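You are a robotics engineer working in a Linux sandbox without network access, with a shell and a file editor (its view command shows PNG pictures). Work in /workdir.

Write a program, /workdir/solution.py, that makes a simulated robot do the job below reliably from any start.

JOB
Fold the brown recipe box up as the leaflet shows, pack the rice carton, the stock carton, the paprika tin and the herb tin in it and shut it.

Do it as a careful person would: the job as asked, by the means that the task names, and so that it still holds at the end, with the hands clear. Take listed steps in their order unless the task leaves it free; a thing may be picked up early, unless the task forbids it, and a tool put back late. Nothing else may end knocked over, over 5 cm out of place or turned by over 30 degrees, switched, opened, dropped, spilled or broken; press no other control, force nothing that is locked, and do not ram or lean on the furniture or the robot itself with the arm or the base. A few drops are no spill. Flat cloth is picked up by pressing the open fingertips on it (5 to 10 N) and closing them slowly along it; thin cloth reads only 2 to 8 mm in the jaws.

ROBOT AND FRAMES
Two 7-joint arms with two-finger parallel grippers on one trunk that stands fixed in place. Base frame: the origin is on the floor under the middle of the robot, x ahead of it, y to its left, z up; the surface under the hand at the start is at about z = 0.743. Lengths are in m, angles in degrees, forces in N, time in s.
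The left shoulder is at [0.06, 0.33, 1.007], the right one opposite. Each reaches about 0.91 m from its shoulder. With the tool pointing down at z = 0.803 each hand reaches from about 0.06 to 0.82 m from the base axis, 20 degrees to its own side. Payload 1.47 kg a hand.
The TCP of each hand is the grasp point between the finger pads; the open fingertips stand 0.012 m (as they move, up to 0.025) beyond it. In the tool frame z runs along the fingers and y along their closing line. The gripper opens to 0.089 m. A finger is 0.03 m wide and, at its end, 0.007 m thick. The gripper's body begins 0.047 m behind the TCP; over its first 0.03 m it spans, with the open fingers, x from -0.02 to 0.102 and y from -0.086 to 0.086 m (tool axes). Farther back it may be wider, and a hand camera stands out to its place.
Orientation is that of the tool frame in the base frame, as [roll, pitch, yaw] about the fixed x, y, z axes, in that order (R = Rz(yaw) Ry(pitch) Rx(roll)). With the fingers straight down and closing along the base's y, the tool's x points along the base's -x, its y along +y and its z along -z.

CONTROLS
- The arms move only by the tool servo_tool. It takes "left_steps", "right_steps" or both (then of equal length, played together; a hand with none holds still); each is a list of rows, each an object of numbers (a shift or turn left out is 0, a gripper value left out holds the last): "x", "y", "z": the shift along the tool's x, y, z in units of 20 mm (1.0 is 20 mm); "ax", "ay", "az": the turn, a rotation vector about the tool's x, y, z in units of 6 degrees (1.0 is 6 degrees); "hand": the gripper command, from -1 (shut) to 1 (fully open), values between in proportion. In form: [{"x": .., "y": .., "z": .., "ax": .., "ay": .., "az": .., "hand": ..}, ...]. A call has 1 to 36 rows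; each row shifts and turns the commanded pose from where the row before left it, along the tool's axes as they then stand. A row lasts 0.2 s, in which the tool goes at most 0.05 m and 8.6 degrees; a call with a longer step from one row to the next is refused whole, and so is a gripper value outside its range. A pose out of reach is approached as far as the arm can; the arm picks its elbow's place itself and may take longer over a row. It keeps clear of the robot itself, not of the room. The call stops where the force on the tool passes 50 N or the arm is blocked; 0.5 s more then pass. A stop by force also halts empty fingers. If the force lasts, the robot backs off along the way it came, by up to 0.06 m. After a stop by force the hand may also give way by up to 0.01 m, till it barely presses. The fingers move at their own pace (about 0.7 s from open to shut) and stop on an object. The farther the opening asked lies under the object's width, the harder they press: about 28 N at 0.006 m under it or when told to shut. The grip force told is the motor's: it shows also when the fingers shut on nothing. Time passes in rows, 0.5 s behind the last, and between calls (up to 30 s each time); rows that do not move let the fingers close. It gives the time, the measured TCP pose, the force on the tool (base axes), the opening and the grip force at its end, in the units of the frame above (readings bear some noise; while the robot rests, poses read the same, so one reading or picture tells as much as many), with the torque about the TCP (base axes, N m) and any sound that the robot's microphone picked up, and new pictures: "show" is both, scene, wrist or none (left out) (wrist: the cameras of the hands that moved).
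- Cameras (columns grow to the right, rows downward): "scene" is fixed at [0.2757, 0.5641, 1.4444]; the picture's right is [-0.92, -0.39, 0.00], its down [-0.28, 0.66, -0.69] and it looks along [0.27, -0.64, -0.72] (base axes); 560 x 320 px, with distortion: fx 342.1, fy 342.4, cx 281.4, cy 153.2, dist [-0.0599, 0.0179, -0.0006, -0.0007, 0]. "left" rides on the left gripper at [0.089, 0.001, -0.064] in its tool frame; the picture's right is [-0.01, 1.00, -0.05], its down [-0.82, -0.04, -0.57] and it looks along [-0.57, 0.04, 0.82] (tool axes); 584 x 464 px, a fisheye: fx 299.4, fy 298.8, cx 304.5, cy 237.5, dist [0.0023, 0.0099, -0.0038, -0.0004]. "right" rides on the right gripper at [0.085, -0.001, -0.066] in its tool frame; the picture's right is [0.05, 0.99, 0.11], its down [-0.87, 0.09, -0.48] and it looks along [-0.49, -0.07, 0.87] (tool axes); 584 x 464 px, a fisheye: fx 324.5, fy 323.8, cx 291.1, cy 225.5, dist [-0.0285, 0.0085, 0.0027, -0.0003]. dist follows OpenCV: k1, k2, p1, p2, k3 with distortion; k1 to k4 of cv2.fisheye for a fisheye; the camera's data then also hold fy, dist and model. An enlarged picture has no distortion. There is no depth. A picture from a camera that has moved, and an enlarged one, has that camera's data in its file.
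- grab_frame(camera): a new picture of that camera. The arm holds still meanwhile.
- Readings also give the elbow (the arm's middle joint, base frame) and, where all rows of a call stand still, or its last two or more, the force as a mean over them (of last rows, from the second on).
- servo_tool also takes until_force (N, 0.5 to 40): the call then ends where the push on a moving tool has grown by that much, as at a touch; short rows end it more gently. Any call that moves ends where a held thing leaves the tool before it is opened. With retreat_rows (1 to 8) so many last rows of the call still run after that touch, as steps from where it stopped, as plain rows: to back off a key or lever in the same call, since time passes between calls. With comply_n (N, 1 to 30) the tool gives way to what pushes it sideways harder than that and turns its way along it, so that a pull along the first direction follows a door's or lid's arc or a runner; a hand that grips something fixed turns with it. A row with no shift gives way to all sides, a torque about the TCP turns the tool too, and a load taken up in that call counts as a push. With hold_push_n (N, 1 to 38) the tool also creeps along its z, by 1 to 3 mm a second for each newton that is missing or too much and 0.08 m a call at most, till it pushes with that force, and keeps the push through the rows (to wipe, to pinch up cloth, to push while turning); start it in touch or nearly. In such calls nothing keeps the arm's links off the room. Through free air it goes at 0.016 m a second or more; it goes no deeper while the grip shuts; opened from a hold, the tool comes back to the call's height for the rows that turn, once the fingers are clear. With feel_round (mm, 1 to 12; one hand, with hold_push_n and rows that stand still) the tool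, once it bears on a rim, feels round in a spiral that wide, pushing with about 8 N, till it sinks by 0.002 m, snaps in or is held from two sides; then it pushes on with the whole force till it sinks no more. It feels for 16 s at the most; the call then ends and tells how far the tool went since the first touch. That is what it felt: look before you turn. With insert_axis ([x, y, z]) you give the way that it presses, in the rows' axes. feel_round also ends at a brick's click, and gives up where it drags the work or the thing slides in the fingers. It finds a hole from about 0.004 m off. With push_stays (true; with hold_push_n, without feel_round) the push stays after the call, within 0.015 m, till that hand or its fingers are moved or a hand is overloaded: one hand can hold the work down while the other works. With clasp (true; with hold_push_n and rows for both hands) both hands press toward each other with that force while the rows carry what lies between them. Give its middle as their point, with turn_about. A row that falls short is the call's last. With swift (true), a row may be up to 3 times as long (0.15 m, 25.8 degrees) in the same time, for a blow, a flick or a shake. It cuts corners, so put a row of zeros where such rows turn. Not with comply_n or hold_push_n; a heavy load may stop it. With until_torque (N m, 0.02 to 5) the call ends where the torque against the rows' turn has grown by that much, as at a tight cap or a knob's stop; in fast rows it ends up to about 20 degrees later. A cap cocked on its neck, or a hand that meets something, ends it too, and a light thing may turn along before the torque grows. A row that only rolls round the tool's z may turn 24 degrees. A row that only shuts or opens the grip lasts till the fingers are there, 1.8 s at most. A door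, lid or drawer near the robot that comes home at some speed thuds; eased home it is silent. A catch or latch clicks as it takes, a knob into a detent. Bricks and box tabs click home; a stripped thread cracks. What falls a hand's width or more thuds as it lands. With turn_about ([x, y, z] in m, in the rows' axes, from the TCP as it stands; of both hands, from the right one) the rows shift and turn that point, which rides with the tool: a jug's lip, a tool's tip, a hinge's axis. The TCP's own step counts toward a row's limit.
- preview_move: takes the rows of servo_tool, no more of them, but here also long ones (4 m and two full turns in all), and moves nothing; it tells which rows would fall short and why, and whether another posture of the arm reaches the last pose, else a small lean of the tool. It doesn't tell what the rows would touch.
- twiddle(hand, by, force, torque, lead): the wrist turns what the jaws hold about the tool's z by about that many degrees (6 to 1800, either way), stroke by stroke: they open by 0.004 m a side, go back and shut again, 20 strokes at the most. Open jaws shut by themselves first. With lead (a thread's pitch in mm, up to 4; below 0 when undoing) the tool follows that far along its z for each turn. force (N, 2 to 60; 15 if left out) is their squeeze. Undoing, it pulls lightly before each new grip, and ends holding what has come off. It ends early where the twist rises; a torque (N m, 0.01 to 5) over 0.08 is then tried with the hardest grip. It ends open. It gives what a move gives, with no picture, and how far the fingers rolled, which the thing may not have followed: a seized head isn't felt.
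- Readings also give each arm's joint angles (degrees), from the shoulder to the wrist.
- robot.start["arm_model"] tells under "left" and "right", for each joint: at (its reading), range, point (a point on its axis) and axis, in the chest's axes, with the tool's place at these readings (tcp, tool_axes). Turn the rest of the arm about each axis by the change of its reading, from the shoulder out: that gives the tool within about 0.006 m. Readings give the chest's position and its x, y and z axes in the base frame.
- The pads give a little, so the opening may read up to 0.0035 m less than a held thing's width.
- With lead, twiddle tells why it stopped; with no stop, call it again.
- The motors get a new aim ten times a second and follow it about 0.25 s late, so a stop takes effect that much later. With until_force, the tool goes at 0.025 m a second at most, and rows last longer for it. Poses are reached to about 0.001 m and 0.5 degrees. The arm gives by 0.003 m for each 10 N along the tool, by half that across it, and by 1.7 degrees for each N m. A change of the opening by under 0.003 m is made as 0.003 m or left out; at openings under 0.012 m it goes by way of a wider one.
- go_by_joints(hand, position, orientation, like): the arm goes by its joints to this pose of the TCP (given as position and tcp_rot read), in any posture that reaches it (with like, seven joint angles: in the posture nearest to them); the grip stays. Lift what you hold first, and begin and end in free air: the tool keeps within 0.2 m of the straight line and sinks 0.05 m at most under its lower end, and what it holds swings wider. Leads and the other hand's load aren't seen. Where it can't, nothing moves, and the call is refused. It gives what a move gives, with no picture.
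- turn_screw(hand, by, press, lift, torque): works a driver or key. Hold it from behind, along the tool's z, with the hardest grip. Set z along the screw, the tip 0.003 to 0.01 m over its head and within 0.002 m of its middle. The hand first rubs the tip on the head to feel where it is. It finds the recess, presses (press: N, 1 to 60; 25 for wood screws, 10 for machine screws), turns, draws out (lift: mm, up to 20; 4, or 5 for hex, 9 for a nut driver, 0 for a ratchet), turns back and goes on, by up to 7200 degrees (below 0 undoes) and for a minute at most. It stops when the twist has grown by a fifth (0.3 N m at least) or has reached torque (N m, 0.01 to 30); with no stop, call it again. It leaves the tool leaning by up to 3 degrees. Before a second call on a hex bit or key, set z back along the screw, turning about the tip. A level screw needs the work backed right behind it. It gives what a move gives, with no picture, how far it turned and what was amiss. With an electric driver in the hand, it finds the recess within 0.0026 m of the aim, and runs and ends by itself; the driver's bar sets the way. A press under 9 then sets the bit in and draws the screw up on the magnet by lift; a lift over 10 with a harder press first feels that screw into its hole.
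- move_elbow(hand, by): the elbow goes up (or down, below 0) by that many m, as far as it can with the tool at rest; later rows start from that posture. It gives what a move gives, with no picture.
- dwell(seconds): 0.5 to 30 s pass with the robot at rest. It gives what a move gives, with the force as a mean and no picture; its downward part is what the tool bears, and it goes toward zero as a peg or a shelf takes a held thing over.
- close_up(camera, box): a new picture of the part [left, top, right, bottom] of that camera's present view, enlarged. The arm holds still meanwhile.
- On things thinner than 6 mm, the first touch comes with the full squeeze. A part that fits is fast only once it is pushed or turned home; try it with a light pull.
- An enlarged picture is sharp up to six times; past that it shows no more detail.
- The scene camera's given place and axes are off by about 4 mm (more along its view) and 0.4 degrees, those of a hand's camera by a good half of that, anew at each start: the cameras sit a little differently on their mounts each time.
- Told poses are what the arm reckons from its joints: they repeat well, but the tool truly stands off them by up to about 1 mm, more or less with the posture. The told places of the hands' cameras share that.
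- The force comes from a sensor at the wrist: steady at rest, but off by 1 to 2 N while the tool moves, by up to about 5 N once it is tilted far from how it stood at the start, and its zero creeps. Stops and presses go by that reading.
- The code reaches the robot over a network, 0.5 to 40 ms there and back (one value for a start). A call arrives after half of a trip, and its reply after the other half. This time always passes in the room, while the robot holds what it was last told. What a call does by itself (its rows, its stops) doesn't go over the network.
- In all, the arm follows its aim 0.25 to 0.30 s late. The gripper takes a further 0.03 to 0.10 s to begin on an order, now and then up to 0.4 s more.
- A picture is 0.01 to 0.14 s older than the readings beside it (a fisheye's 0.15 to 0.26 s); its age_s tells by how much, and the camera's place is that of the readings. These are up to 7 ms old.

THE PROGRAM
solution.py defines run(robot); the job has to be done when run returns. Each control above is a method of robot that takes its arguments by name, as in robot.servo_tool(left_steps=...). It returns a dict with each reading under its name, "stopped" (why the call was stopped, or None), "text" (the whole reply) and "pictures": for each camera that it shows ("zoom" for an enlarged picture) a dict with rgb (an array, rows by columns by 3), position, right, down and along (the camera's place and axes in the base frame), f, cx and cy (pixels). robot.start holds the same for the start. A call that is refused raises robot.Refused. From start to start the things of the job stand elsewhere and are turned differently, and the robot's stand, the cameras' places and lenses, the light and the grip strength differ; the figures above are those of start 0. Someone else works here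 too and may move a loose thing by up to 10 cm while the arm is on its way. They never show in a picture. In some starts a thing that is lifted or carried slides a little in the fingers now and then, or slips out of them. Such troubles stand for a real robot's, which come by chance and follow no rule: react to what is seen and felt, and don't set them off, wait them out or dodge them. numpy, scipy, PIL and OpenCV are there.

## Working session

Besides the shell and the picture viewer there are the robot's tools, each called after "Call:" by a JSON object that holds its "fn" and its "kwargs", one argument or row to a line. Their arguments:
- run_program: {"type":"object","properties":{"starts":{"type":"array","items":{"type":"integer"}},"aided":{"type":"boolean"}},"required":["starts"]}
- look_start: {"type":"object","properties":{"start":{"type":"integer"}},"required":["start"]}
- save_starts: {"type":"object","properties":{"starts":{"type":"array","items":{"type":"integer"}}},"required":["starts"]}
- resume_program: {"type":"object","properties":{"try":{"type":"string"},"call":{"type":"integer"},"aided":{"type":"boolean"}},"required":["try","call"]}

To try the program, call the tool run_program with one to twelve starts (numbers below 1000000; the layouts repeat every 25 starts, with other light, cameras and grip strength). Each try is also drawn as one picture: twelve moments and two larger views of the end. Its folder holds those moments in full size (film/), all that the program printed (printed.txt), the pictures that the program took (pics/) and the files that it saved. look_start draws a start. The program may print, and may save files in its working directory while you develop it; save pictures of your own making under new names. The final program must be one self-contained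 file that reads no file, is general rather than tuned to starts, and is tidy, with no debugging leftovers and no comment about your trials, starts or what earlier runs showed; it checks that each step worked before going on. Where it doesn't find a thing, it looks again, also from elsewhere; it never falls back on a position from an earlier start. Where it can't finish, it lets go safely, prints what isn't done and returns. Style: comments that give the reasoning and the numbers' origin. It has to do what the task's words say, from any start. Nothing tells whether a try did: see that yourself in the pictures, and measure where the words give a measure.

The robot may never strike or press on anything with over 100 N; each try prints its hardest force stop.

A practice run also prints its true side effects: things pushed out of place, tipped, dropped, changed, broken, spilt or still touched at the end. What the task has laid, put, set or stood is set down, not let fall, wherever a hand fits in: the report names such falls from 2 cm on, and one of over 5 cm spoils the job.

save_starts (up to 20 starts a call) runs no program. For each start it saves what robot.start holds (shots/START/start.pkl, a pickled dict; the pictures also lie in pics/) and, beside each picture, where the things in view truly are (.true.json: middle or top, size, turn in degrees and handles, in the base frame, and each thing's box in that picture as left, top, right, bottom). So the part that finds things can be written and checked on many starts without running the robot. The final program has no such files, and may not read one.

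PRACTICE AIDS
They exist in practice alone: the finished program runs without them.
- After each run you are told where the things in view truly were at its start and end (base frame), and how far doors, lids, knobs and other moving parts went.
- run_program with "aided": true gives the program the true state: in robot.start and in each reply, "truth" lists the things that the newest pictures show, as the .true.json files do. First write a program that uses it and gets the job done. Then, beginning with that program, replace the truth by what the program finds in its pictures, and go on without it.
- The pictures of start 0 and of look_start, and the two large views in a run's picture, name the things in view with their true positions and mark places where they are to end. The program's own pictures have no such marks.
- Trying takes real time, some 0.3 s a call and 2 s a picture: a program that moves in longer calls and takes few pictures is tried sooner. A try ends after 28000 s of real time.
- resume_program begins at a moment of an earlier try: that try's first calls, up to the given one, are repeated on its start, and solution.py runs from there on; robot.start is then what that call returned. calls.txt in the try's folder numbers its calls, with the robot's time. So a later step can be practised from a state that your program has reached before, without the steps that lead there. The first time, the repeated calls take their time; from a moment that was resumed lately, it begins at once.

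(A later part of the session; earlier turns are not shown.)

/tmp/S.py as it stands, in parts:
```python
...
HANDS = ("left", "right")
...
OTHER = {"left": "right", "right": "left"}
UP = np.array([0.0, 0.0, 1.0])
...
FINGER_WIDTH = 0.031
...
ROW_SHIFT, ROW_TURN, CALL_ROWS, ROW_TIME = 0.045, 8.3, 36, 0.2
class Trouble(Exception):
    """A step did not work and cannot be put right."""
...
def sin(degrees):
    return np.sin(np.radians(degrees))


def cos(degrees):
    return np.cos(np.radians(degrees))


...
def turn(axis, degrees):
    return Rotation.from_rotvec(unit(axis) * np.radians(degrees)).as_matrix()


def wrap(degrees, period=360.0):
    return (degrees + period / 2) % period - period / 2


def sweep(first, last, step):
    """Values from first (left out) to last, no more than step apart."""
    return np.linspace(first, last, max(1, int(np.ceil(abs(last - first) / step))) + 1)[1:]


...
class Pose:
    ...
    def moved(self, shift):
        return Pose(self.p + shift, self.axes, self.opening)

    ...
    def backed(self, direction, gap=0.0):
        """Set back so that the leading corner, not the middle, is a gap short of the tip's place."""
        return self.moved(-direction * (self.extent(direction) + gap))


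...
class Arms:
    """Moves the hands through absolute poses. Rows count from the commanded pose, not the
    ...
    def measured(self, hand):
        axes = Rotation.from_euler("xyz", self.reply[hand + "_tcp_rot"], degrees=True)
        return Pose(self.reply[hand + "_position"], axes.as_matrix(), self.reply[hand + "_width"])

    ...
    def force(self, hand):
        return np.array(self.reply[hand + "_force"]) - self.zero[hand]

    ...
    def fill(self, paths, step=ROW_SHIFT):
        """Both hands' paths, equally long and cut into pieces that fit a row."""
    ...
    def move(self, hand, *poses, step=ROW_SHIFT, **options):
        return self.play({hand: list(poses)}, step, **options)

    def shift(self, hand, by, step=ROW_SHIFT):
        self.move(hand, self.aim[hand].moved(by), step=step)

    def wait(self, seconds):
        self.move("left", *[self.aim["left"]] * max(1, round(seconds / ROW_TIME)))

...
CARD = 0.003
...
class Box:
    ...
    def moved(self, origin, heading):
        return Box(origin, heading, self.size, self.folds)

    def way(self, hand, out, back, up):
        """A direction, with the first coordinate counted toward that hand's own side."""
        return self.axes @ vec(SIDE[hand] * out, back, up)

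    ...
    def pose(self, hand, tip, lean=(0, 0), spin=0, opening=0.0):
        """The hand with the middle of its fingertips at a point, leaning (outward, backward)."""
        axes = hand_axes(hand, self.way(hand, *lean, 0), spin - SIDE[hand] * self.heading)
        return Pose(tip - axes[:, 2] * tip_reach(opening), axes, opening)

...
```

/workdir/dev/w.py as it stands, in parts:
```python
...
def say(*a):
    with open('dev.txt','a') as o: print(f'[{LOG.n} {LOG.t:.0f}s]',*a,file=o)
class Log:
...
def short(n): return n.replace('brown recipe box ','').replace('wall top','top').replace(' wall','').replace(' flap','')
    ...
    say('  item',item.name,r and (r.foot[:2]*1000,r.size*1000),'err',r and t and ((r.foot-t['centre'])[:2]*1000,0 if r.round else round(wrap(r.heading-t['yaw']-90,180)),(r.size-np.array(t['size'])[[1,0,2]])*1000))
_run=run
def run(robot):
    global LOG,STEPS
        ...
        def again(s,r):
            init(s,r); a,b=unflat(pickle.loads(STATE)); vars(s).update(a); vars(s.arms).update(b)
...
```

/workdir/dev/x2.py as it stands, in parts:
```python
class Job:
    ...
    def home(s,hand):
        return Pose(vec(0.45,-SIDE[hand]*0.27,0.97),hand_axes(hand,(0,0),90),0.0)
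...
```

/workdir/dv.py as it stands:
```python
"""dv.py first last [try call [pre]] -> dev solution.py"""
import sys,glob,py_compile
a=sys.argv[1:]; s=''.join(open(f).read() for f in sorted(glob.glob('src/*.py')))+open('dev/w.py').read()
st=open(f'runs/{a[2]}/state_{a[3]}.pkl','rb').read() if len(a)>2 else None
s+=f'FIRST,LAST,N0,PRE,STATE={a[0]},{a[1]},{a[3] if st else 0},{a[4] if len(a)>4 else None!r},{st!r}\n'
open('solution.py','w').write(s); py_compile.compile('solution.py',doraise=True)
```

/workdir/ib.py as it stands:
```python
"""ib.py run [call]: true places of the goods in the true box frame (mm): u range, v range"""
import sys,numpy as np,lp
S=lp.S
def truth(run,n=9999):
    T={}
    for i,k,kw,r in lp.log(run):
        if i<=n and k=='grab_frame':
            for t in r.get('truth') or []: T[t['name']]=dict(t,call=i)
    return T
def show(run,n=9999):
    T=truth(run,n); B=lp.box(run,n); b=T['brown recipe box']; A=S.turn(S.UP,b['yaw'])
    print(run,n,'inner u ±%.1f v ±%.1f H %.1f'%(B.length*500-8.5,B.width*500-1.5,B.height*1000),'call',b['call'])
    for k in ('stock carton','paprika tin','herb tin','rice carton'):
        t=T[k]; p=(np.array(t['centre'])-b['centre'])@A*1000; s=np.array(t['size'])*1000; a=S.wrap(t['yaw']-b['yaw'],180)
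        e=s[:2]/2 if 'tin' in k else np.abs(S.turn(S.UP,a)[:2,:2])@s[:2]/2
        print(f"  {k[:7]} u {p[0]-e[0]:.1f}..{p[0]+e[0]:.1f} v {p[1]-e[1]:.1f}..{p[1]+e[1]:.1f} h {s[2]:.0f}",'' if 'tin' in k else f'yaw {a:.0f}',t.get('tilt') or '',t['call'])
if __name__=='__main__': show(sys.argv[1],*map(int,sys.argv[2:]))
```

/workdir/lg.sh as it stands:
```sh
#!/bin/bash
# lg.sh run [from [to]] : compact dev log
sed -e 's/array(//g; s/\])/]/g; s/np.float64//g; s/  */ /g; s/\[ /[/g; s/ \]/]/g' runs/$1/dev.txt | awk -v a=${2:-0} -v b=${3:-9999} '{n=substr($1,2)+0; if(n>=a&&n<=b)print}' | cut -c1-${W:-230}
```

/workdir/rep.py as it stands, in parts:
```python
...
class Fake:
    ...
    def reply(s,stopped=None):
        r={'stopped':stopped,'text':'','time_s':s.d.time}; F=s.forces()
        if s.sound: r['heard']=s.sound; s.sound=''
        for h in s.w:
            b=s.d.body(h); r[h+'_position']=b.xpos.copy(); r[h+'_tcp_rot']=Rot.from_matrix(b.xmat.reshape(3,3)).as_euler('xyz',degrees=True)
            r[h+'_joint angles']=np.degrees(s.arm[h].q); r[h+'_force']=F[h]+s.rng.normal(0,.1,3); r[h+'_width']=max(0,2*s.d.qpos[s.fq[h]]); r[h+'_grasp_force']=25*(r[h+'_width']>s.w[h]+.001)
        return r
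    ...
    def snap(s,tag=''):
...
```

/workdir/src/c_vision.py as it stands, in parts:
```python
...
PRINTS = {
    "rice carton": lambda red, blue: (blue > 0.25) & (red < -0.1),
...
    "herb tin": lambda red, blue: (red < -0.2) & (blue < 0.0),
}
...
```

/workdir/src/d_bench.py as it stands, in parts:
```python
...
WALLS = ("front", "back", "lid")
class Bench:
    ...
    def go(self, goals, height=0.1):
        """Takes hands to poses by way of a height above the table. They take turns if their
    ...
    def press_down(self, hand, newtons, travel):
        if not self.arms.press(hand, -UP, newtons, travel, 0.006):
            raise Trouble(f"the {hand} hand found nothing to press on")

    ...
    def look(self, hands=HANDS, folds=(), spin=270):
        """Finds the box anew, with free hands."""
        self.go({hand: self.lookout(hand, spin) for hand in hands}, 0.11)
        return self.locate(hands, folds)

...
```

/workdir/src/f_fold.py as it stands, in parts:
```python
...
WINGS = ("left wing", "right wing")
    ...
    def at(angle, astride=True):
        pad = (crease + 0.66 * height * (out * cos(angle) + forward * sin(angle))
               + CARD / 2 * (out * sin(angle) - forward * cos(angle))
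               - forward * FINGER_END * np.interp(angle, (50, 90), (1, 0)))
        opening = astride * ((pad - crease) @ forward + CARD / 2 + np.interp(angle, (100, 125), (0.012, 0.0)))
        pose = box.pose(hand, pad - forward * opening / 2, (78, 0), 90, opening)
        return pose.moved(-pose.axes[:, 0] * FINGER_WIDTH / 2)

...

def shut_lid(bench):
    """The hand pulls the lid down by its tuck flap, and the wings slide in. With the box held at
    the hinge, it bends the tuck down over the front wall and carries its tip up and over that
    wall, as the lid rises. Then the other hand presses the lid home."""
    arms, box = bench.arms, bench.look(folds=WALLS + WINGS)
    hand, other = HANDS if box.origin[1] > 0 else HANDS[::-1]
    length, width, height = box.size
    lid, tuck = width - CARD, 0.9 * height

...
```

```bash
cd /workdir && sed -n 140,363p src/c_vision.py
```

```text
        normals[len(edge) // 2:] *= -1
        keep = np.isfinite(view.sample(view.rgb[..., 0], pixels[None])[0])
        for gap in (0.15, 2.0, 5.0):
            keep[keep] = np.isinf(hits(panels, eye, view.rays((pixels + gap * normals)[keep])))
        self.expected = np.count_nonzero(keep)
        metres = np.linalg.norm(points - eye, axis=1) / view.focal[0]
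        offsets = np.full(len(edge), np.nan)
        if self.expected:
            offsets[keep] = self._search(pixels[keep], normals[keep], reach / metres[keep])
        found = np.isfinite(offsets)
        self.edge, self.share, self.normals, self.metres = edge[found], share[found], normals[found], metres[found]
        self.targets = (pixels + offsets[:, None] * normals)[found]

    def _search(self, pixels, normals, reach):
        """Colour tells the card's edge from a shadow's; the blue channel then places it finely."""
        steps = np.arange(-reach.max() - 6, reach.max() + 6, 0.5)
        lines = pixels[:, None] + steps[:, None] * normals[:, None]
        card = self.view.sample(np.clip(cv2.blur(warmth(self.view.colour), (2, 2)), 0.02, 0.25), lines)
        drop = np.nan_to_num(ndimage.correlate1d(card, np.r_[[1] * 7, 0, 0, 0, [-1] * 7] / 7, axis=1))
        distance = np.abs(steps) / (reach[:, None] + 1)
        best = np.argmax(drop * (1 - 0.3 * distance) * (distance < 1), axis=1)
        rise = np.nan_to_num(np.gradient(self.view.sample(self.view.rgb[..., 2], lines), axis=1))
        rise = np.maximum(rise, 0) ** 3 * (np.abs(steps - steps[best, None]) <= 2.5) + 1e-9
        return np.where(drop[np.arange(len(best)), best] > 0.07, rise @ steps / rise.sum(1), np.nan)

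    def errors(self, edges, mount=None):
        """In metres, across the silhouette."""
        points = edges[self.edge, 0] * (1 - self.share) + edges[self.edge, 1] * self.share
        return np.sum((self.view.project(points, mount) - self.targets) * self.normals, 1) * self.metres


def fit_box(views, box, folds=(), reaches=(0.025, 0.012, 0.005, 0.003), height_doubt=None):
    """Moves the box, and turns the named folds, until its silhouette lies on the pictures'.
    With a height_doubt (m), its size, the table's height and the cameras' mounts are fitted too.
    Gives the box and the share of its silhouette that agrees within 2 mm."""
    survey = height_doubt is not None
    cameras = list({view.camera: None for view in views}) * survey
    start = np.r_[box.origin[:2], box.heading, [box.folds.get(name, 0.0) for name in folds]]
    spread = np.r_[0.01, 0.01, 5.0, [5.0] * len(folds)]
    if survey:
        start = np.concatenate([start, [box.origin[2], *box.size], *(camera.mount for camera in cameras)])
        spread = np.concatenate([spread, [height_doubt, 0.01, 0.01, 0.01], *[MOUNT_SPREAD / 4] * len(cameras)])

    def unpack(values):
        (x, y, heading), angles, rest = np.split(values, (3, 3 + len(folds)))
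        z, *size = rest[:4] if survey else (box.origin[2], *box.size)
        mounts = dict(zip(cameras, rest[4:].reshape(-1, 6)))
        return Box((x, y, z), heading, size, {**box.folds, **dict(zip(folds, angles))}), mounts

    def errors(change):
        trial, mounts = unpack(start + change * spread)
        edges = card_edges(trial)
        return np.concatenate([outline.errors(edges, mounts.get(outline.view.camera)) for outline in outlines])

    change, fitted = np.zeros(len(start)), box
    for reach in reaches:
        outlines = [Outline(view, fitted, reach) for view in views]
        change = optimize.least_squares(lambda c: np.r_[errors(c) / (reach / 3), c], change,
                                        loss="cauchy", max_nfev=15, ftol=1e-4).x
        fitted, mounts = unpack(start + change * spread)
        for camera, mount in mounts.items():
            camera.mount = mount
    return fitted, np.count_nonzero(np.abs(errors(change)) < 0.002) / max(40, sum(o.expected for o in outlines))


def search_box(views, box, headings):
    """The place and heading at which the panels that lie flat best cover the card in the map."""
    card = np.nan_to_num(np.clip(fuse([view.from_above(warmth(view.colour), box.origin[2]) for view in views])
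                                 / 0.1 - 1, -1, 1))
    middle, best = MAP[len(MAP) // 2, MAP.shape[1] // 2], (-np.inf, None)
    for heading in headings:
        panels = Box((*middle, 0), heading, box.size, box.folds).panels().values()
        outlines = [outline for outline, _ in panels if outline[:, 2].max() < 1.2 * box.height]
        inside = footprint(outlines)
        around = footprint(outlines, 0.04) & ~inside
        score = cv2.filter2D(card, -1, inside / inside.sum() - around / around.sum(), borderType=cv2.BORDER_CONSTANT)
        if score.max() > best[0]:
            place = MAP[np.unravel_index(score.argmax(), score.shape)]
            best = score.max(), Box((*place, box.origin[2]), heading, box.size, box.folds)
    return best[1]


class Table:
    """The clear part of the table: its front and side edges and the foot of the leaflet's board,
    each as (direction toward the inside, place along that direction)."""

    def __init__(self, views, z, covered):
        """covered: the map cells of the box and the goods, whose edges are not the table's."""
        colour = cv2.GaussianBlur(fuse([view.from_above(view.colour, z) for view in views]), (3, 3), 0)
        colour[covered] = np.nan
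        bare = cv2.blur(np.float32(np.abs(np.diff(colour, axis=2)).max(2) < 0.06), (5, 5)) > 0.25

        def edge_finder(image):
            """Finds the straight line along which the image most often rises toward the inside."""
            slope = np.nan_to_num(np.stack(np.gradient(image), -1))
            sharp = bare & (np.linalg.norm(slope, axis=2) > 0.015)

            def edge(inward, near, far):
                way = vec(cos(inward), sin(inward))
                votes, places = np.histogram(MAP[sharp] @ way, np.arange(near, far, 0.001),
                                             weights=np.clip(slope[sharp] @ way, -0.08, 0.08))
                votes = ndimage.gaussian_filter1d(votes, 2)
                return votes.max(), inward, places[votes.argmax()] + 0.0005
            return edge

        # The table is brighter than the floor and the cupboards, and warmer than white paper.
        rim, foot = edge_finder(colour[..., 2]), edge_finder(2 * np.minimum(warmth(colour), 0.02))
        edges = max(((rim(a, 0.21, 0.52), rim(a + 90, -0.55, -0.2), rim(a - 90, -0.55, -0.2))
                     for a in np.arange(-20, 20, 0.2)), key=lambda found: sum(edge[0] for edge in found))
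        _, self.heading, self.front = edges[0]
        leaflet = max(foot(self.heading + a, -self.front - 0.7, -self.front - 0.44) for a in range(168, 193))
        self.edges = [(vec(cos(inward), sin(inward)), place) for _, inward, place in (*edges, leaflet)]

    def depth(self, points, edges=slice(None)):
        """How far points lie inside the nearest of these edges."""
        return np.min([points[..., :2] @ way - place for way, place in self.edges[edges]], axis=0)


# The goods are told by their print: tests on log(red / green) and log(blue / green).
PRINTS = {
    "rice carton": lambda red, blue: (blue > 0.25) & (red < -0.1),
    "stock carton": lambda red, blue: (blue < -0.38) & (red > -0.1) & (red < -0.5 * blue),
    "paprika tin": lambda red, blue: (red > 0.38) & (np.abs(blue) < 0.9 * red),
    "herb tin": lambda red, blue: (red < -0.2) & (blue < 0.0),
}
# Blur rounds a patch's corners by about three pixels, which is this much on the table.
ROUNDING = 0.003


class Item:
    """A carton (a block) or a tin (a drum). Its size is (length, width, height); at heading 0
    the length lies along x."""

    def __init__(self, name, foot, heading, size):
        self.name, self.foot, self.heading, self.size = name, np.array(foot, float), heading, np.array(size, float)
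        self.round = name.endswith("tin")

    def moved(self, foot, heading):
        return Item(self.name, foot, heading, self.size)

    def outline(self, share_of_height=0.0):
        angles = np.arange(0, 360, 10)
        shape = np.c_[cos(angles), sin(angles)] if self.round else vec((1, 1), (-1, 1), (-1, -1), (1, -1))
        return self.foot + at_height(shape / 2, share_of_height) * self.size @ turn(UP, self.heading).T

    def printed(self):
        """Points that span the coloured part, less ROUNDING on every side: all of a carton, the
        label inside a tin's rim."""
        size = self.size * (0.955 if self.round else 1) - 2 * ROUNDING
        core = Item(self.name, self.foot + UP * (self.size[2] if self.round else ROUNDING), self.heading, size)
        return core.outline() if self.round else np.vstack([core.outline(1.0), core.outline()])


def print_mask(view, name):
    red, green, blue = np.moveaxis(view.colour, 2, 0)
    return ndimage.binary_opening(PRINTS[name](red - green, blue - green), np.ones((2, 2))) & view.valid


class Patch:
    """An item's coloured patch in a view, as how far it reaches (m) in each of 24 directions."""

    WAYS = np.array([cos(np.arange(0, 360, 15)), sin(np.arange(0, 360, 15))])

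    def __init__(self, view, item):
        self.eye, self.in_view = view.pose()[0], np.zeros(24, bool)
        self.toward = item.foot + UP * item.size[2] - self.eye
        self.across = np.linalg.svd(self.toward[None])[2][1:].T @ self.WAYS
        labels, _ = ndimage.label(ndimage.binary_closing(print_mask(view, item.name), iterations=3))
        pixels = np.argwhere(labels)
        near = pixels[np.linalg.norm(np.cross(view.rays(pixels[:, ::-1]), self.toward), axis=1) < 0.035]
        if len(near) < 25:
            return
        patch = labels == np.bincount(labels[tuple(near.T)]).argmax()
        # Glare whitens glossy print, so the item may reach as far as the glare that touches the patch.
        glare = ndimage.binary_dilation(patch, iterations=60, mask=view.rgb.max(2) > 250)
        spans, with_glare = (self.spans(view.rays(np.argwhere(mask)[:, ::-1])) for mask in (patch, glare))
        self.in_view = ndimage.binary_erosion(view.valid, iterations=5)[patch][spans.argmax(0)]
        # Blur washes out the outermost pixel.
        pixel = np.linalg.norm(self.toward) / view.focal[0]
        self.least, self.most = spans.max(0) + pixel, with_glare.max(0) + pixel

    def spans(self, rays):
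        return rays @ self.across * (self.toward @ self.toward / (rays @ self.toward))[:, None]

    def errors(self, points):
        spans = self.spans(points - self.eye).max(0) + ROUNDING
        return (spans - 0.9 * np.clip(spans, self.least, self.most) - 0.1 * self.least)[self.in_view]


def fit_item(views, item, size_spread):
    """Fits an item to its patches: in every view and every direction, the patch reaches as far
    as the item's farthest corner. None if it is not seen there."""
    patches = [patch for patch in (Patch(view, item) for view in views) if patch.in_view.any()]
    if sum(patch.in_view.sum() for patch in patches) < 16:
        return None
    start, spread = np.r_[item.foot[:2], item.heading, item.size], np.r_[0.05, 0.05, 200, [size_spread] * 3]

    def build(values):
        x, y, heading, length, width, height = values
        return Item(item.name, (x, y, item.foot[2]), heading, np.abs((length, length if item.round else width, height)))

    def errors(values):
        points = build(values).printed()
        return np.concatenate([patch.errors(points) for patch in patches])

    best = min((optimize.least_squares(lambda v: np.r_[errors(v) / 0.0015, (v - start) / spread],
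                                       start + (0, 0, turned, 0, 0, 0), x_scale=spread, loss="soft_l1")
                for turned in ((0,) if item.round else (0, 60, -60))), key=lambda result: result.cost)
    found = build(best.x)
    if found.size[1] > found.size[0]:
        found = Item(item.name, found.foot, found.heading + 90, found.size[[1, 0, 2]])
    return found if np.median(np.abs(errors(best.x))) < 0.002 and found.size.min() > 0.015 else None


def search_item(views, name, z):
    """Looks for an item all over the map. Its top shows at one place in every view."""
    layers = np.array([view.from_above(print_mask(view, name), z + 0.028) for view in views])
    votes = ndimage.gaussian_filter(np.nansum(layers, 0) / (np.isfinite(layers).sum(0) + 1), 0.012 / CELL)
    if votes.max() < 0.04:
        return None
    place = MAP[np.unravel_index(votes.argmax(), votes.shape)]
    return fit_item(views, Item(name, (*place, z), 0.0, (0.07, 0.045, 0.03)), 0.03)
```

```bash
cd /workdir && python - <<'E'
s=open('dev/w.py').read()
s=s.replace("_run=run\n",'''def snap(bench,tag=''):
    b=bench.box; c=SCENE; P=b.origin+UP*0.07-c['position']; z=P@c['along']; u,v=c['cx']+c['f']*(P@c['right'])/z,c['cy']+c['f']*(P@c['down'])/z; r=0.12*c['f']/z
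    T={t['name']:t for t in LOG.close_up(camera='scene',box=[int(x) for x in (max(0,u-r*1.7),max(0,v-r),min(560,u+r*1.7),min(320,v+r))]).get('truth') or []}
    f=lambda v:' '.join('%.0f'%x for x in v); t=T.get('brown recipe box'); A=bench.arms
    say(tag,' '.join(f"{h[0].upper()} {f((A.measured(h).tip-b.origin)@b.axes*1000)} F {np.array(A.reply[h+'_force'])@b.axes}" for h in HANDS),
        t and ((np.array(t['centre'])-b.origin)@b.axes*1000,round(wrap(t['yaw']+90-b.heading)),t['tilt']),
        ' '.join(f"{short(k)[:4]}={v['now']:.0f}" for k,v in sorted(T.items()) if short(k) in WATCH),
        ' '.join(f"{k[:2]} {f(((np.array(v['centre'])-t['centre'])@turn(UP,t['yaw'])*1000)[:2])}" for k,v in sorted(T.items()) if k in PRINTS and t))
WATCH=('lid','tuck','front','back')
def split(bench,n):
    """from now on, long calls are cut into pieces with a picture after each"""
    global SCENE
    SCENE={k:np.array(v) for k,v in LOG.grab_frame(camera='scene')['pictures']['scene'].items() if k in('position','along','right','down','f','cx','cy')}
    play=Arms.play
    def cut(s,paths,step=ROW_SHIFT,**o):
        if step>0.007 or o: return play(s,paths,step,**o)
        F=s.fill(paths,step)
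        for i in range(1,len(F['left']),n):
            play(s,{h:p[i:i+n] for h,p in F.items()}); snap(bench)
    Arms.play=cut
_run=run
''')
open('dev/w.py','w').write(s)
E
python dv.py 7 7 048_start119 349 "split(bench,4);globals().update(SET_TIME=1)"
```

```text
(no output)
```

Call:
{"fn": "resume_program", "kwargs": {
  "try": "048_start119",
  "call": 349,
  "aided": true
}}

```text
start 119: the program ran to its end; ended at 763 s after 60 calls; force stops 0; side effects: none; picture: runs/049_start119/film.png
truly, at the start (base frame, m): brown recipe box middle [0.537, -0.017, 0.747], turned -98.0 degrees; rice carton middle [0.594, 0.266, 0.761], turned -103.0 degrees; brown recipe box inside top [0.541, -0.017, 0.748], turned -98.0 degrees; stock carton middle [0.676, -0.252, 0.759], turned 14.0 degrees; paprika tin middle [0.739, 0.218, 0.76], turned -77.0 degrees; herb tin middle [0.468, -0.339, 0.76], turned -78.0 degrees; brown recipe box right inner wall middle [0.506, -0.22, 0.747], turned to 0.0 degrees (shut 90.0, open 0.0); brown recipe box right back ear middle [0.616, -0.155, 0.747], turned to 0.0 degrees (shut 90.0, open 0.0); brown recipe box right wall top middle [0.512, -0.184, 0.747], turned to 0.0 degrees (shut 90.0, open 0.0); brown recipe box right outer wall middle [0.517, -0.147, 0.747], turned to 0.0 degrees (shut 90.0, open 0.0); brown recipe box right lid wing middle [0.719, -0.158, 0.747], turned to 0.0 degrees (shut 90.0, open 0.0); brown recipe box left front ear middle [0.457, 0.121, 0.747], turned to -0.0 degrees (shut 90.0, open 0.0); brown recipe box right front ear middle [0.42, -0.126, 0.747], turned to -0.0 degrees (shut 90.0, open 0.0); brown recipe box back wall middle [0.636, -0.032, 0.747], turned to -0.0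 degrees (shut 90.0, open 0.0); brown recipe box left outer wall middle [0.556, 0.114, 0.747], turned to 0.0 degrees (shut 90.0, open 0.0); brown recipe box left wall top middle [0.561, 0.15, 0.747], turned to 0.0 degrees (shut 90.0, open 0.0)
truly, at the end (base frame, m): brown recipe box left wall top middle [0.5, 0.068, 0.814], turned to 92.6 degrees (shut 90.0, open 0.0); brown recipe box right wall top middle [0.503, -0.123, 0.814], turned to 92.8 degrees (shut 90.0, open 0.0); brown recipe box left lid wing middle [0.5, 0.057, 0.787], turned to 95.0 degrees (shut 90.0, open 0.0); brown recipe box right lid wing middle [0.503, -0.112, 0.787], turned to 94.9 degrees (shut 90.0, open 0.0); brown recipe box left outer wall middle [0.499, 0.071, 0.781], turned to 89.6 degrees (shut 90.0, open 0.0); brown recipe box left inner wall middle [0.5, 0.064, 0.781], turned to 86.7 degrees (shut 90.0, open 0.0); brown recipe box right outer wall middle [0.503, -0.126, 0.781], turned to 89.6 degrees (shut 90.0, open 0.0); brown recipe box right inner wall middle [0.503, -0.119, 0.781], turned to 86.5 degrees (shut 90.0, open 0.0); brown recipe box lid middle [0.502, -0.027, 0.812], turned to 91.5 degrees (shut 90.0, open 0.0); brown recipe box front wall middle [0.434, -0.029, 0.78], turned to 90.0 degrees (shut 90.0, open 0.0); brown recipe box tuck flap middle [0.437, -0.029, 0.78], turned to 88.1 degrees (shut 90.0, open 0.0); brown recipe box back wall middle [0.568, -0.026, 0.781], turned to 90.4 degrees (shut 90.0, open 0.0)
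truly, parts that move: brown recipe box right inner wall turns from 90 (shut) to 0 (open) degrees: 0 at the start, 0 to 109.7 on the way, 86.5 at the end; brown recipe box right back ear turns from 90 (shut) to 0 (open) degrees: 0 at the start, 0 to 143.4 on the way, 89.6 at the end; brown recipe box right wall top turns from 90 (shut) to 0 (open) degrees: 0 at the start, 0 to 94.1 on the way, 92.8 at the end; brown recipe box right outer wall turns from 90 (shut) to 0 (open) degrees: 0 at the start, 0 to 90.4 on the way, 89.6 at the end; brown recipe box right lid wing turns from 90 (shut) to 0 (open) degrees: 0 at the start, 0 to 169.6 on the way, 94.9 at the end; brown recipe box left front ear turns from 90 (shut) to 0 (open) degrees: -0 at the start, -0 to 164.3 on the way, 89.6 at the end; brown recipe box right front ear turns from 90 (shut) to 0 (open) degrees: -0 at the start, -0 to 164.2 on the way, 89.6 at the end; brown recipe box back wall turns from 90 (shut) to 0 (open) degrees: -0 at the start, -1 to 132.7 on the way, 90.4 at the end
The box is folded, packed and shut.
```

```bash
cd /workdir && W=200 ./lg.sh 049_start119
```

```text
[350 0s] > shut_lid
[354 703s] fit 2 0.99 at [507.9 -26.9] 0.6 err ([0.9, 0.1], -0.4, 0) front=89(-3) lfe=90(+0) li=87(+3) llw=95 lo=90(+0) lt=93(-3) rfe=90(+0) ri=86(+4) rlw=95 ro=90(+0) rt=93(-3)
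[369 731s] L -0 75 72 F [-4.5 -3. 9.6] R 0 -119 74 F [0.4 0.9 0.] ([0.1, -0.9, 1.2], -1, 0) back=91 fron=89 lid=87 tuck=3 he 14 -32 pa 11 37 ri -42 1 st 58 3
[371 732s] L -0 75 72 F [-4. -2.7 9.4] R -0 -126 63 F [0.2 -0.7 3.8] ([0.1, -0.9, 1.2], -1, 0) back=90 fron=90 lid=89 tuck=12 he 14 -32 pa 11 37 ri -42 1 st 58 3
[373 733s] L -0 75 72 F [-4.3 -2.9 9.4] R -1 -124 45 F [1.1 0.3 4.4] ([0.1, -0.9, 1.2], -1, 0) back=90 fron=91 lid=88 tuck=34 he 14 -32 pa 11 37 ri -42 1 st 58 3
[375 735s] L -0 76 72 F [-2.7 -0.5 8.8] R 1 -125 23 F [1. -2.1 0.2] ([1.1, 1. , 1.2], 0, 0) back=91 fron=91 lid=87 tuck=43 he 12 -33 pa 12 37 ri -42 2 st 58 2
[377 736s] L -0 78 73 F [-1. 3.7 6.1] R 1 -115 36 F [1.7 -5. -1.1] ([1.2, 5. , 1.2], 0, 0) back=89 fron=91 lid=82 tuck=52 he 13 -34 pa 12 36 ri -43 -0 st 58 2
[379 738s] L -0 78 75 F [-0.8 3.6 7.2] R 1 -108 54 F [2.3 -3.8 -0.7] ([1.2, 5. , 1.2], 0, 0) back=90 fron=91 lid=72 tuck=66 he 13 -34 pa 12 36 ri -43 -0 st 58 2
[381 739s] L -0 78 76 F [-0.4 4.2 6.7] R 1 -101 71 F [2. -3.6 -0.4] ([1.2, 5. , 1.2], 0, 0) back=90 fron=91 lid=64 tuck=74 he 13 -34 pa 12 36 ri -43 -0 st 58 2
[383 740s] L -0 78 77 F [-1. 3.4 7.6] R 1 -83 72 F [0.4 -2.4 -0.9] ([1.2, 5. , 1.2], 0, 0) back=90 fron=91 lid=58 tuck=95 he 13 -34 pa 12 36 ri -43 -0 st 58 2
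[385 741s] L -0 78 77 F [-0.7 3.9 7.] R 1 -74 72 F [0.3 -2.3 -0.9] ([1.2, 5. , 1.2], 0, 0) back=91 fron=91 lid=57 tuck=104 he 13 -34 pa 12 36 ri -43 -0 st 58 2
[387 742s] L -2 58 85 F [-1.7 3.5 1.1] R 1 -73 72 F [0.4 -2.2 -0.4] ([0.1, -3.9, 1.2], 0, 0) back=91 fron=91 lid=56 tuck=114 he 13 -35 pa 11 35 ri -42 -1 st 57 2
[389 744s] L -1 36 97 F [-1.6 2.9 0.8] R 1 -72 74 F [0.4 -1.9 -0.5] ([0.1, -6.9, 1.2], 0, 0) back=91 fron=91 lid=56 tuck=119 he 13 -36 pa 11 34 ri -42 -2 st 57 1
[391 745s] L -0 24 100 F [-2.1 2.7 5.6] R 1 -72 73 F [0.4 -3.2 -0.3] ([0.1, -6.9, 1.2], 0, 0) back=91 fron=91 lid=60 tuck=118 he 13 -36 pa 11 34 ri -42 -2 st 57 1
[393 746s] L -0 20 88 F [-2.3 -0.4 1.4] R 1 -86 74 F [0.3 0.6 -0.7] ([0.1, -6.9, 1.2], 0, 0) back=91 fron=90 lid=74 tuck=102 he 13 -36 pa 11 34 ri -41 -2 st 57 1
[395 748s] L -0 19 82 F [-1.5 -0.5 1.5] R 0 -97 74 F [0.5 0.6 -0.6] ([0.1, -6.9, 1.2], 0, 0) back=91 fron=90 lid=80 tuck=98 he 13 -36 pa 11 34 ri -41 -2 st 57 1
[397 749s] L -0 19 72 F [-2.1 -1.5 3.4] R 0 -97 74 F [0.6 0.5 -0.7] ([0.1, -6.9, 1.2], 0, 0) back=90 fron=90 lid=92 tuck=88 he 13 -36 pa 11 34 ri -41 -2 st 57 1
[401 752s] L -1 19 76 F [-1.8 0.2 -0.7] R 0 -97 74 F [0.5 0.4 -0.6] ([0.1, -6.9, 1.2], 0, 0) back=90 fron=90 lid=92 tuck=88 he 13 -36 pa 11 34 ri -41 -2 st 57 1
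[403 754s] L -1 19 85 F [-1.9 -0.3 -1.] R 0 -97 74 F [0.6 0.7 -0.6] ([0.1, -6.9, 1.2], 0, 0) back=90 fron=90 lid=92 tuck=88 he 13 -36 pa 11 34 ri -41 -2 st 57 1
[408 763s] fit 2 0.94 at [501.7 -27.3] 1.0 err ([0.7, -0.3], -0.0, 0) front=90(+0) li=87(+3) llw=95 lo=90(+0) lt=93(-3) lid=92(-2) ri=86(+4) rlw=95 ro=90(+0) rt=93(-3)
[409 763s] end {'left top': 93, 'right top': 93, 'left lid wing': 95, 'right lid wing': 95, 'left outer': 90, 'left inner': 87, 'right outer': 90, 'right inner': 86, 'lid': 92, 'front': 90, 'tuck': 88
```

```bash
cd /workdir && cat ed.py && python - <<'E'
s=open('src/f_fold.py').read()
i=s.index('def shut_lid(bench):')
s=s[:i]+'''def tuck_in(bench, hand):
    """The hand pulls the lid down by its tuck flap, and the wings slide in. It bends the tuck
    down over the front wall and carries its tip up and over that wall, as the lid rises again.
    The other hand then presses the lid home. One of the two always holds the box down, for the
    goods creep into the tuck's way when it slides."""
    arms, box, other = bench.arms, bench.box, OTHER[hand]
    length, width, height = box.size
    lid, tuck = width - CARD, 0.9 * height
    # A push near the holding hand does not turn the box.
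    near = length / 2 - 0.07

    def from_hinge(out, forward, up):
        return box.at(other, out, width / 2 - forward, CARD / 2 + height + up)

    def finger(forward, up, lean=0, out=near):
        return box.pose(hand, from_hinge(out, forward + FINGER_WIDTH / 2, up), (0, -lean))

    def on_tuck(rise):
        # The top of the upright lid is only within reach of a hand that leans toward the robot.
        radius = lid + tuck - 0.018
        return finger(radius * cos(rise) - FINGER_WIDTH * np.interp(rise, (0, 25), (0.5, 1)),
                      radius * sin(rise) + CARD / 2, np.interp(rise, (60, 95), (0, 18)), near * (rise < 48) * (1 - rise / 48))

    def on_lid(rise):
        tip = from_hinge(length / 2 - 0.028, 0.7 * lid * cos(rise) - FINGER_WIDTH / 2, 0.7 * lid * sin(rise))
        return box.pose(other, tip, (45, 0), 180).backed(-UP)

    on_wall = box.pose(other, box.at(other, length / 2 + 0.002, 0, height + 0.004), (45, 0), 180, 0.012)
    first = max(55, 101 - box.folds["lid"])
    bench.go({other: on_wall.moved(box.way(other, 0.1, 0, 0.03)), hand: on_tuck(first).moved(box.way(hand, 0.15, -0.15 * sin(first), 0))})
    arms.move(other, on_wall, step=0.02)
    bench.press_down(other, 26, 0.022)
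    arms.move(hand, on_tuck(first).moved(box.way(hand, 0.15, 0, 0)), *[on_tuck(rise) for rise in sweep(first + 5, 48, 5)])
    if np.linalg.norm(arms.force(hand)) > 3.2:
        raise Trouble("a wing of the lid has landed on a side wall")
    arms.move(hand, *[on_tuck(rise) for rise in sweep(48, 4, 4)])
    bend = max(45, box.folds.get("tuck", 0) + 10)
    arms.move(hand, finger(lid + tuck * cos(bend) + 0.005, 0.002), finger(lid + tuck * cos(bend), -0.74 * tuck),
              finger(lid + 0.47 * tuck, -0.42 * tuck), finger(width + 0.016, 0.005), finger(width - 0.02, 0.005),
              finger(width - 0.009, 0.003, 10), step=0.005)
    bench.press_down(hand, 14, 0.015)
    arms.move(other, on_wall.moved(box.way(other, 0.005, 0, 0.08)), on_lid(45))
    # At this rise the tuck's tip is 16 mm deep behind the wall.
    inside = np.degrees(np.arcsin((tuck - 0.016) / lid))
    arms.move(other, *[on_lid(rise) for rise in sweep(45, inside, 4)], step=0.007)
    arms.move(hand, finger(width - 0.008, 0.003, 10), finger(width + 0.02, 0.006, 10), step=0.007)
    arms.move(other, *[on_lid(rise) for rise in sweep(inside, -7, 4)], until_force=12)
    arms.wait(3)
    rise = np.degrees(np.arcsin((arms.measured(other).p[2] - on_lid(0).p[2]) / (0.7 * lid)))
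    arms.shift(other, UP * 0.02, step=0.005)
    box.folds.update(front=90, back=90, lid=90 - rise, tuck=90)


def shut_lid(bench):
    box = bench.look(folds=WALLS + WINGS)
    tuck_in(bench, "left" if box.origin[1] > 0 else "right")
    if bench.look(folds=("lid",)).folds["lid"] < 85:
        raise Trouble("the lid does not stay down")


'''
open('src/f_fold.py','w').write(s)
E
python dv.py 7 7 048_start112 372 "split(bench,5)"; cat f2.sh
```

```text
def sub(f,*pairs):
    import glob
    p=glob.glob(f'/workdir/src/{f}*.py')[0]; s=open(p).read()
    for a,b in zip(pairs[::2],pairs[1::2]):
        if isinstance(a,tuple): i=s.index(a[0]); j=s.index(a[1],i+1) if a[1] else len(s); s=s[:i]+b+s[j:]
        else: assert s.count(a)==1,(s.count(a),a); s=s.replace(a,b)
    open(p,'w').write(s)
#!/bin/bash
# f2.sh first last [pattern]
(python fk2.py .30 .04 6 196 126 57 $1 $2 > /tmp/o1 &  python fk2.py .425 -.04 -6 226 146 67 $1 $2 > /tmp/o2; wait); for f in /tmp/o1 /tmp/o2; do sed -n "/${3:-.}/,\$p" $f | sed -E 's/ (lo|lt|li|lfe|lbe|ro|rt|ri|rfe|rbe)=(8[5-9]|9[0-4])//g; s/ [LR].link\/[a-z]+:[2-5]//g' | cut -c1-220; done
```

Call:
{"fn": "resume_program", "kwargs": {
  "try": "048_start112",
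  "call": 372,
  "aided": true
}}

```text
start 112: the program ran to its end; ended at 791 s after 50 calls; force stops 0; side effects: none; picture: runs/050_start112/film.png
truly, at the start (base frame, m): brown recipe box middle [0.565, 0.113, 0.739], turned 179.0 degrees; rice carton middle [0.49, 0.329, 0.753], turned -106.0 degrees; brown recipe box inside top [0.565, 0.109, 0.741], turned 179.0 degrees; stock carton middle [0.689, -0.267, 0.752], turned -142.0 degrees; paprika tin middle [0.432, -0.278, 0.752], turned -108.0 degrees; herb tin middle [0.66, 0.269, 0.752], turned -114.0 degrees; brown recipe box right lid wing middle [0.443, -0.088, 0.739], turned to 0.0 degrees (shut 90.0, open 0.0); brown recipe box right front ear middle [0.428, 0.216, 0.739], turned to -0.0 degrees (shut 90.0, open 0.0); brown recipe box tuck flap middle [0.559, -0.185, 0.739], turned to 0.0 degrees (shut 90.0, open 0.0); brown recipe box lid middle [0.561, -0.089, 0.739], turned to 0.0 degrees (shut 90.0, open 0.0); brown recipe box front wall middle [0.566, 0.215, 0.739], turned to 0.0 degrees (shut 90.0, open 0.0); brown recipe box right back ear middle [0.425, 0.015, 0.739], turned to 0.0 degrees (shut 90.0, open 0.0); brown recipe box right outer wall middle [0.427, 0.116, 0.739], turned to -0.0 degrees (shut 90.0, open 0.0); brown recipe box right wall top middle [0.395, 0.116, 0.739], turned to 0.0 degrees (shut 90.0, open 0.0); brown recipe box right inner wall middle [0.364, 0.117, 0.739], turned to -0.0 degrees (shut 90.0, open 0.0); brown recipe box back wall middle [0.563, 0.011, 0.739], turned to -0.0 degrees (shut 90.0, open 0.0)
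truly, at the end (base frame, m): brown recipe box right wall top middle [0.489, -0.078, 0.796], turned to 92.5 degrees (shut 90.0, open 0.0); brown recipe box left wall top middle [0.511, 0.132, 0.796], turned to 93.1 degrees (shut 90.0, open 0.0); brown recipe box right lid wing middle [0.49, -0.069, 0.773], turned to 93.0 degrees (shut 90.0, open 0.0); brown recipe box left lid wing middle [0.51, 0.123, 0.773], turned to 92.9 degrees (shut 90.0, open 0.0); brown recipe box right outer wall middle [0.489, -0.081, 0.768], turned to 89.5 degrees (shut 90.0, open 0.0); brown recipe box left outer wall middle [0.511, 0.135, 0.768], turned to 89.5 degrees (shut 90.0, open 0.0); brown recipe box right inner wall middle [0.489, -0.074, 0.768], turned to 86.7 degrees (shut 90.0, open 0.0); brown recipe box left inner wall middle [0.51, 0.128, 0.768], turned to 86.1 degrees (shut 90.0, open 0.0); brown recipe box front wall middle [0.427, 0.035, 0.768], turned to 89.6 degrees (shut 90.0, open 0.0); brown recipe box tuck flap middle [0.43, 0.034, 0.767], turned to 88.1 degrees (shut 90.0, open 0.0); brown recipe box lid middle [0.501, 0.027, 0.794], turned to 91.4 degrees (shut 90.0, open 0.0); brown recipe box back wall middle [0.572, 0.02, 0.768], turned to 90.4 degrees (shut 90.0, open 0.0)
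truly, parts that move: brown recipe box right lid wing turns from 90 (shut) to 0 (open) degrees: 0 at the start, 0 to 172 on the way, 93 at the end; brown recipe box right front ear turns from 90 (shut) to 0 (open) degrees: -0 at the start, -0 to 165.7 on the way, 89.6 at the end; brown recipe box tuck flap turns from 90 (shut) to 0 (open) degrees: 0 at the start, -0.8 to 107.4 on the way, 88.1 at the end; brown recipe box lid turns from 90 (shut) to 0 (open) degrees: 0 at the start, -1.6 to 91.4 on the way, 91.4 at the end; brown recipe box front wall turns from 90 (shut) to 0 (open) degrees: 0 at the start, -4.6 to 125 on the way, 89.6 at the end; brown recipe box right back ear turns from 90 (shut) to 0 (open) degrees: 0 at the start, -0.5 to 146.5 on the way, 89.6 at the end; brown recipe box right outer wall turns from 90 (shut) to 0 (open) degrees: -0 at the start, -0.1 to 90.5 on the way, 89.5 at the end; brown recipe box right wall top turns from 90 (shut) to 0 (open) degrees: 0 at the start, 0 to 93.9 on the way, 92.5 at the end
The box is folded, packed and shut.
```

```bash
cd /workdir && W=170 ./lg.sh 050_start112 | sed 's/back=9. //; s/ pa .*//'; python lp.py 050_start112 377 390
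```

```text
[373 0s] > shut_lid
[376 729s] fit 2 0.84 at [491.6 27.4] -6.0 err ([0.6, 0.4], 0.0, 0) front=89(-1) lfe=90(+0) li=86(+4) llw=93 lo=90(+0) lt=93(-3) rfe=90(+0) ri=87(+3) rlw=93 ro=90(+0) rt=
[388 754s] L 39 -122 63 F [0.3 0.6 0.3] R 111 0 53 F [7.5 -6.6 25.1] ([-0.6, 0.3, 1.], 0, 0) fron=89 lid=87 tuck=2 he 10 -42
[390 756s] L 40 -123 46 F [-1.6 -0.4 7.] R 111 0 53 F [7.3 -6.3 24.7] ([-0.6, 0.3, 1.], 0, 0) fron=90 lid=88 tuck=25 he 10 -42
[392 757s] L 41 -122 24 F [1.6 -2.4 0.9] R 110 1 53 F [2.8 -2.6 20.1] ([-0.7, 1.3, 1.], 0, 0) fron=91 lid=87 tuck=46 he 9 -42
[394 759s] L 39 -114 36 F [-0.5 -7.1 -0.4] R 110 3 53 F [3.7 -1.9 22.7] ([-1.1, 4.3, 1.], 0, 0) back=87 fron=91 lid=84 tuck=53 he 9 -42
[396 760s] L 39 -109 58 F [-0.7 -5.7 0.3] R 110 3 53 F [3.7 -1.7 22.1] ([-1.1, 4.3, 1.], 0, 0) back=87 fron=91 lid=75 tuck=62 he 9 -42
[398 762s] L 39 -89 63 F [-0.4 -4. 0.4] R 110 3 53 F [3.5 -1.8 22.3] ([-1.1, 4.3, 1.], 0, 0) back=87 fron=91 lid=68 tuck=88 he 9 -42
[400 764s] L 39 -72 62 F [0.4 -2.7 0.] R 110 3 53 F [3.6 -1.5 22.2] ([-1.1, 4.3, 1.], 0, 0) back=88 fron=91 lid=65 tuck=107 he 9 -42
[402 765s] L 40 -80 61 F [0.3 -2.2 -0.1] R 110 3 53 F [3.5 -1.6 22.4] ([-1.1, 4.3, 1.], 0, 0) back=88 fron=91 lid=64 tuck=97 he 9 -42
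[407 770s] L 41 -77 56 F [-1.6 -3.8 10.6] R 82 -0 111 F [2.4 2. 5.2] ([-0.3, 6.4, 1.], 0, 0) back=89 fron=91 lid=65 tuck=97 he 9 -42
[409 771s] L 41 -77 56 F [-1.2 -3.5 10.8] R 81 -8 90 F [2.6 2.1 3.6] ([-0.3, 6.4, 1.], 0, 0) fron=91 lid=76 tuck=101 he 9 -42
[411 773s] L 40 -97 65 F [0.5 0.3 -0.7] R 81 -9 88 F [2.4 0.1 0.6] ([-0.3, 6.4, 1.], 0, 0) fron=90 lid=76 tuck=98 he 9 -42
[413 774s] L 40 -108 65 F [0.6 0.4 -0.1] R 81 -9 88 F [2.4 0.1 0.9] ([-0.3, 6.4, 1.], 0, 0) fron=90 lid=76 tuck=98 he 9 -42
[417 782s] L 40 -108 65 F [0.6 0.3 -0.1] R 81 -13 80 F [2.3 0.1 0.2] ([-0.5, 8.4, 1.], 0, 0) fron=90 lid=91 tuck=88 he 10 -43
[421 790s] fit 2 0.96 at [500.3 27.2] -6.0 err ([0.3, 0.2], -0.0, 0) front=90(+0) li=86(+4) llw=93 lo=90(+0) lt=93(-3) ri=87(+3) rlw=93 ro=90(+0) rt=92(-2) tuck=88(+2)
[422 790s] end {'right top': 92, 'left top': 93, 'right lid wing': 93, 'left lid wing': 93, 'right outer': 90, 'left outer': 90, 'right inner': 87, 'left inner': 86, 'fro
[218.1 146.7  56.7] [490.9  27.  738. ] -6.1
377 737s 36r |L -149.4 -24.8 230.0 w0.0 g17 F 0.6 0.5 -0.7 |R 210.5 2.3 89.4 w12.0 g0 F 2.0 -0.1 0.6  
378 738s 3r |L -150.8 -21.5 232.8 w0.0 g17 F 0.9 0.3 -0.5 |R 210.5 2.3 89.4 w12.0 g0 F 2.3 0.1 0.7  
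379 739s 1r |L -150.7 -21.4 232.8 w0.0 g18 F 1.0 0.2 -0.5 |R 211.0 0.7 90.7 w12.0 g0 F 1.9 0.2 0.3  
380 741s 6r |L -150.7 -21.5 232.8 w0.0 g17 F 0.9 0.5 -0.7 |R 110.2 0.6 61.0 w12.0 g0 F 2.1 0.3 0.3  
381 742s 1r |L -150.7 -21.5 232.8 w0.0 g17 F 1.0 0.4 -0.5 |R 110.7 0.7 55.6 w12.0 g0 F 2.1 0.0 0.4  
382 742s 1r |L -150.7 -21.7 232.9 w0.0 g18 F 0.9 0.4 -0.5 |R 110.2 0.3 53.9 w13.1 g3 F 4.1 -3.3 10.3  
383 743s 1r |L -150.6 -22.0 233.1 w0.0 g17 F 1.1 0.3 -0.6 |R 110.7 0.7 53.3 w14.4 g6 F 7.2 -7.2 22.0  
384 744s 1r |L -150.6 -22.0 233.1 w0.0 g17 F 0.9 0.4 -0.7 |R 110.6 1.0 53.1 w14.7 g7 F 7.7 -6.9 25.0  
385 750s 19r |L -0.2 -28.3 192.3 w0.0 g17 F 0.3 0.3 0.8 |R 110.4 1.3 53.0 w14.7 g7 F 7.5 -6.9 25.2  
386 752s 11r |L 36.8 -99.5 73.0 w0.0 g17 F 0.4 -0.6 0.5 |R 110.4 1.4 53.0 w14.7 g7 F 7.4 -6.7 25.3  
387 754s 5r |L 38.9 -121.0 62.7 w0.0 g17 F 0.3 0.6 0.3 |R 110.4 1.4 53.0 w14.7 g7 F 7.5 -6.5 25.1  
389 756s 5r |L 39.9 -121.9 45.7 w0.0 g17 F -1.6 -0.4 7.0 |R 110.3 1.4 53.0 w14.7 g7 F 7.3 -6.3 24.7  
```

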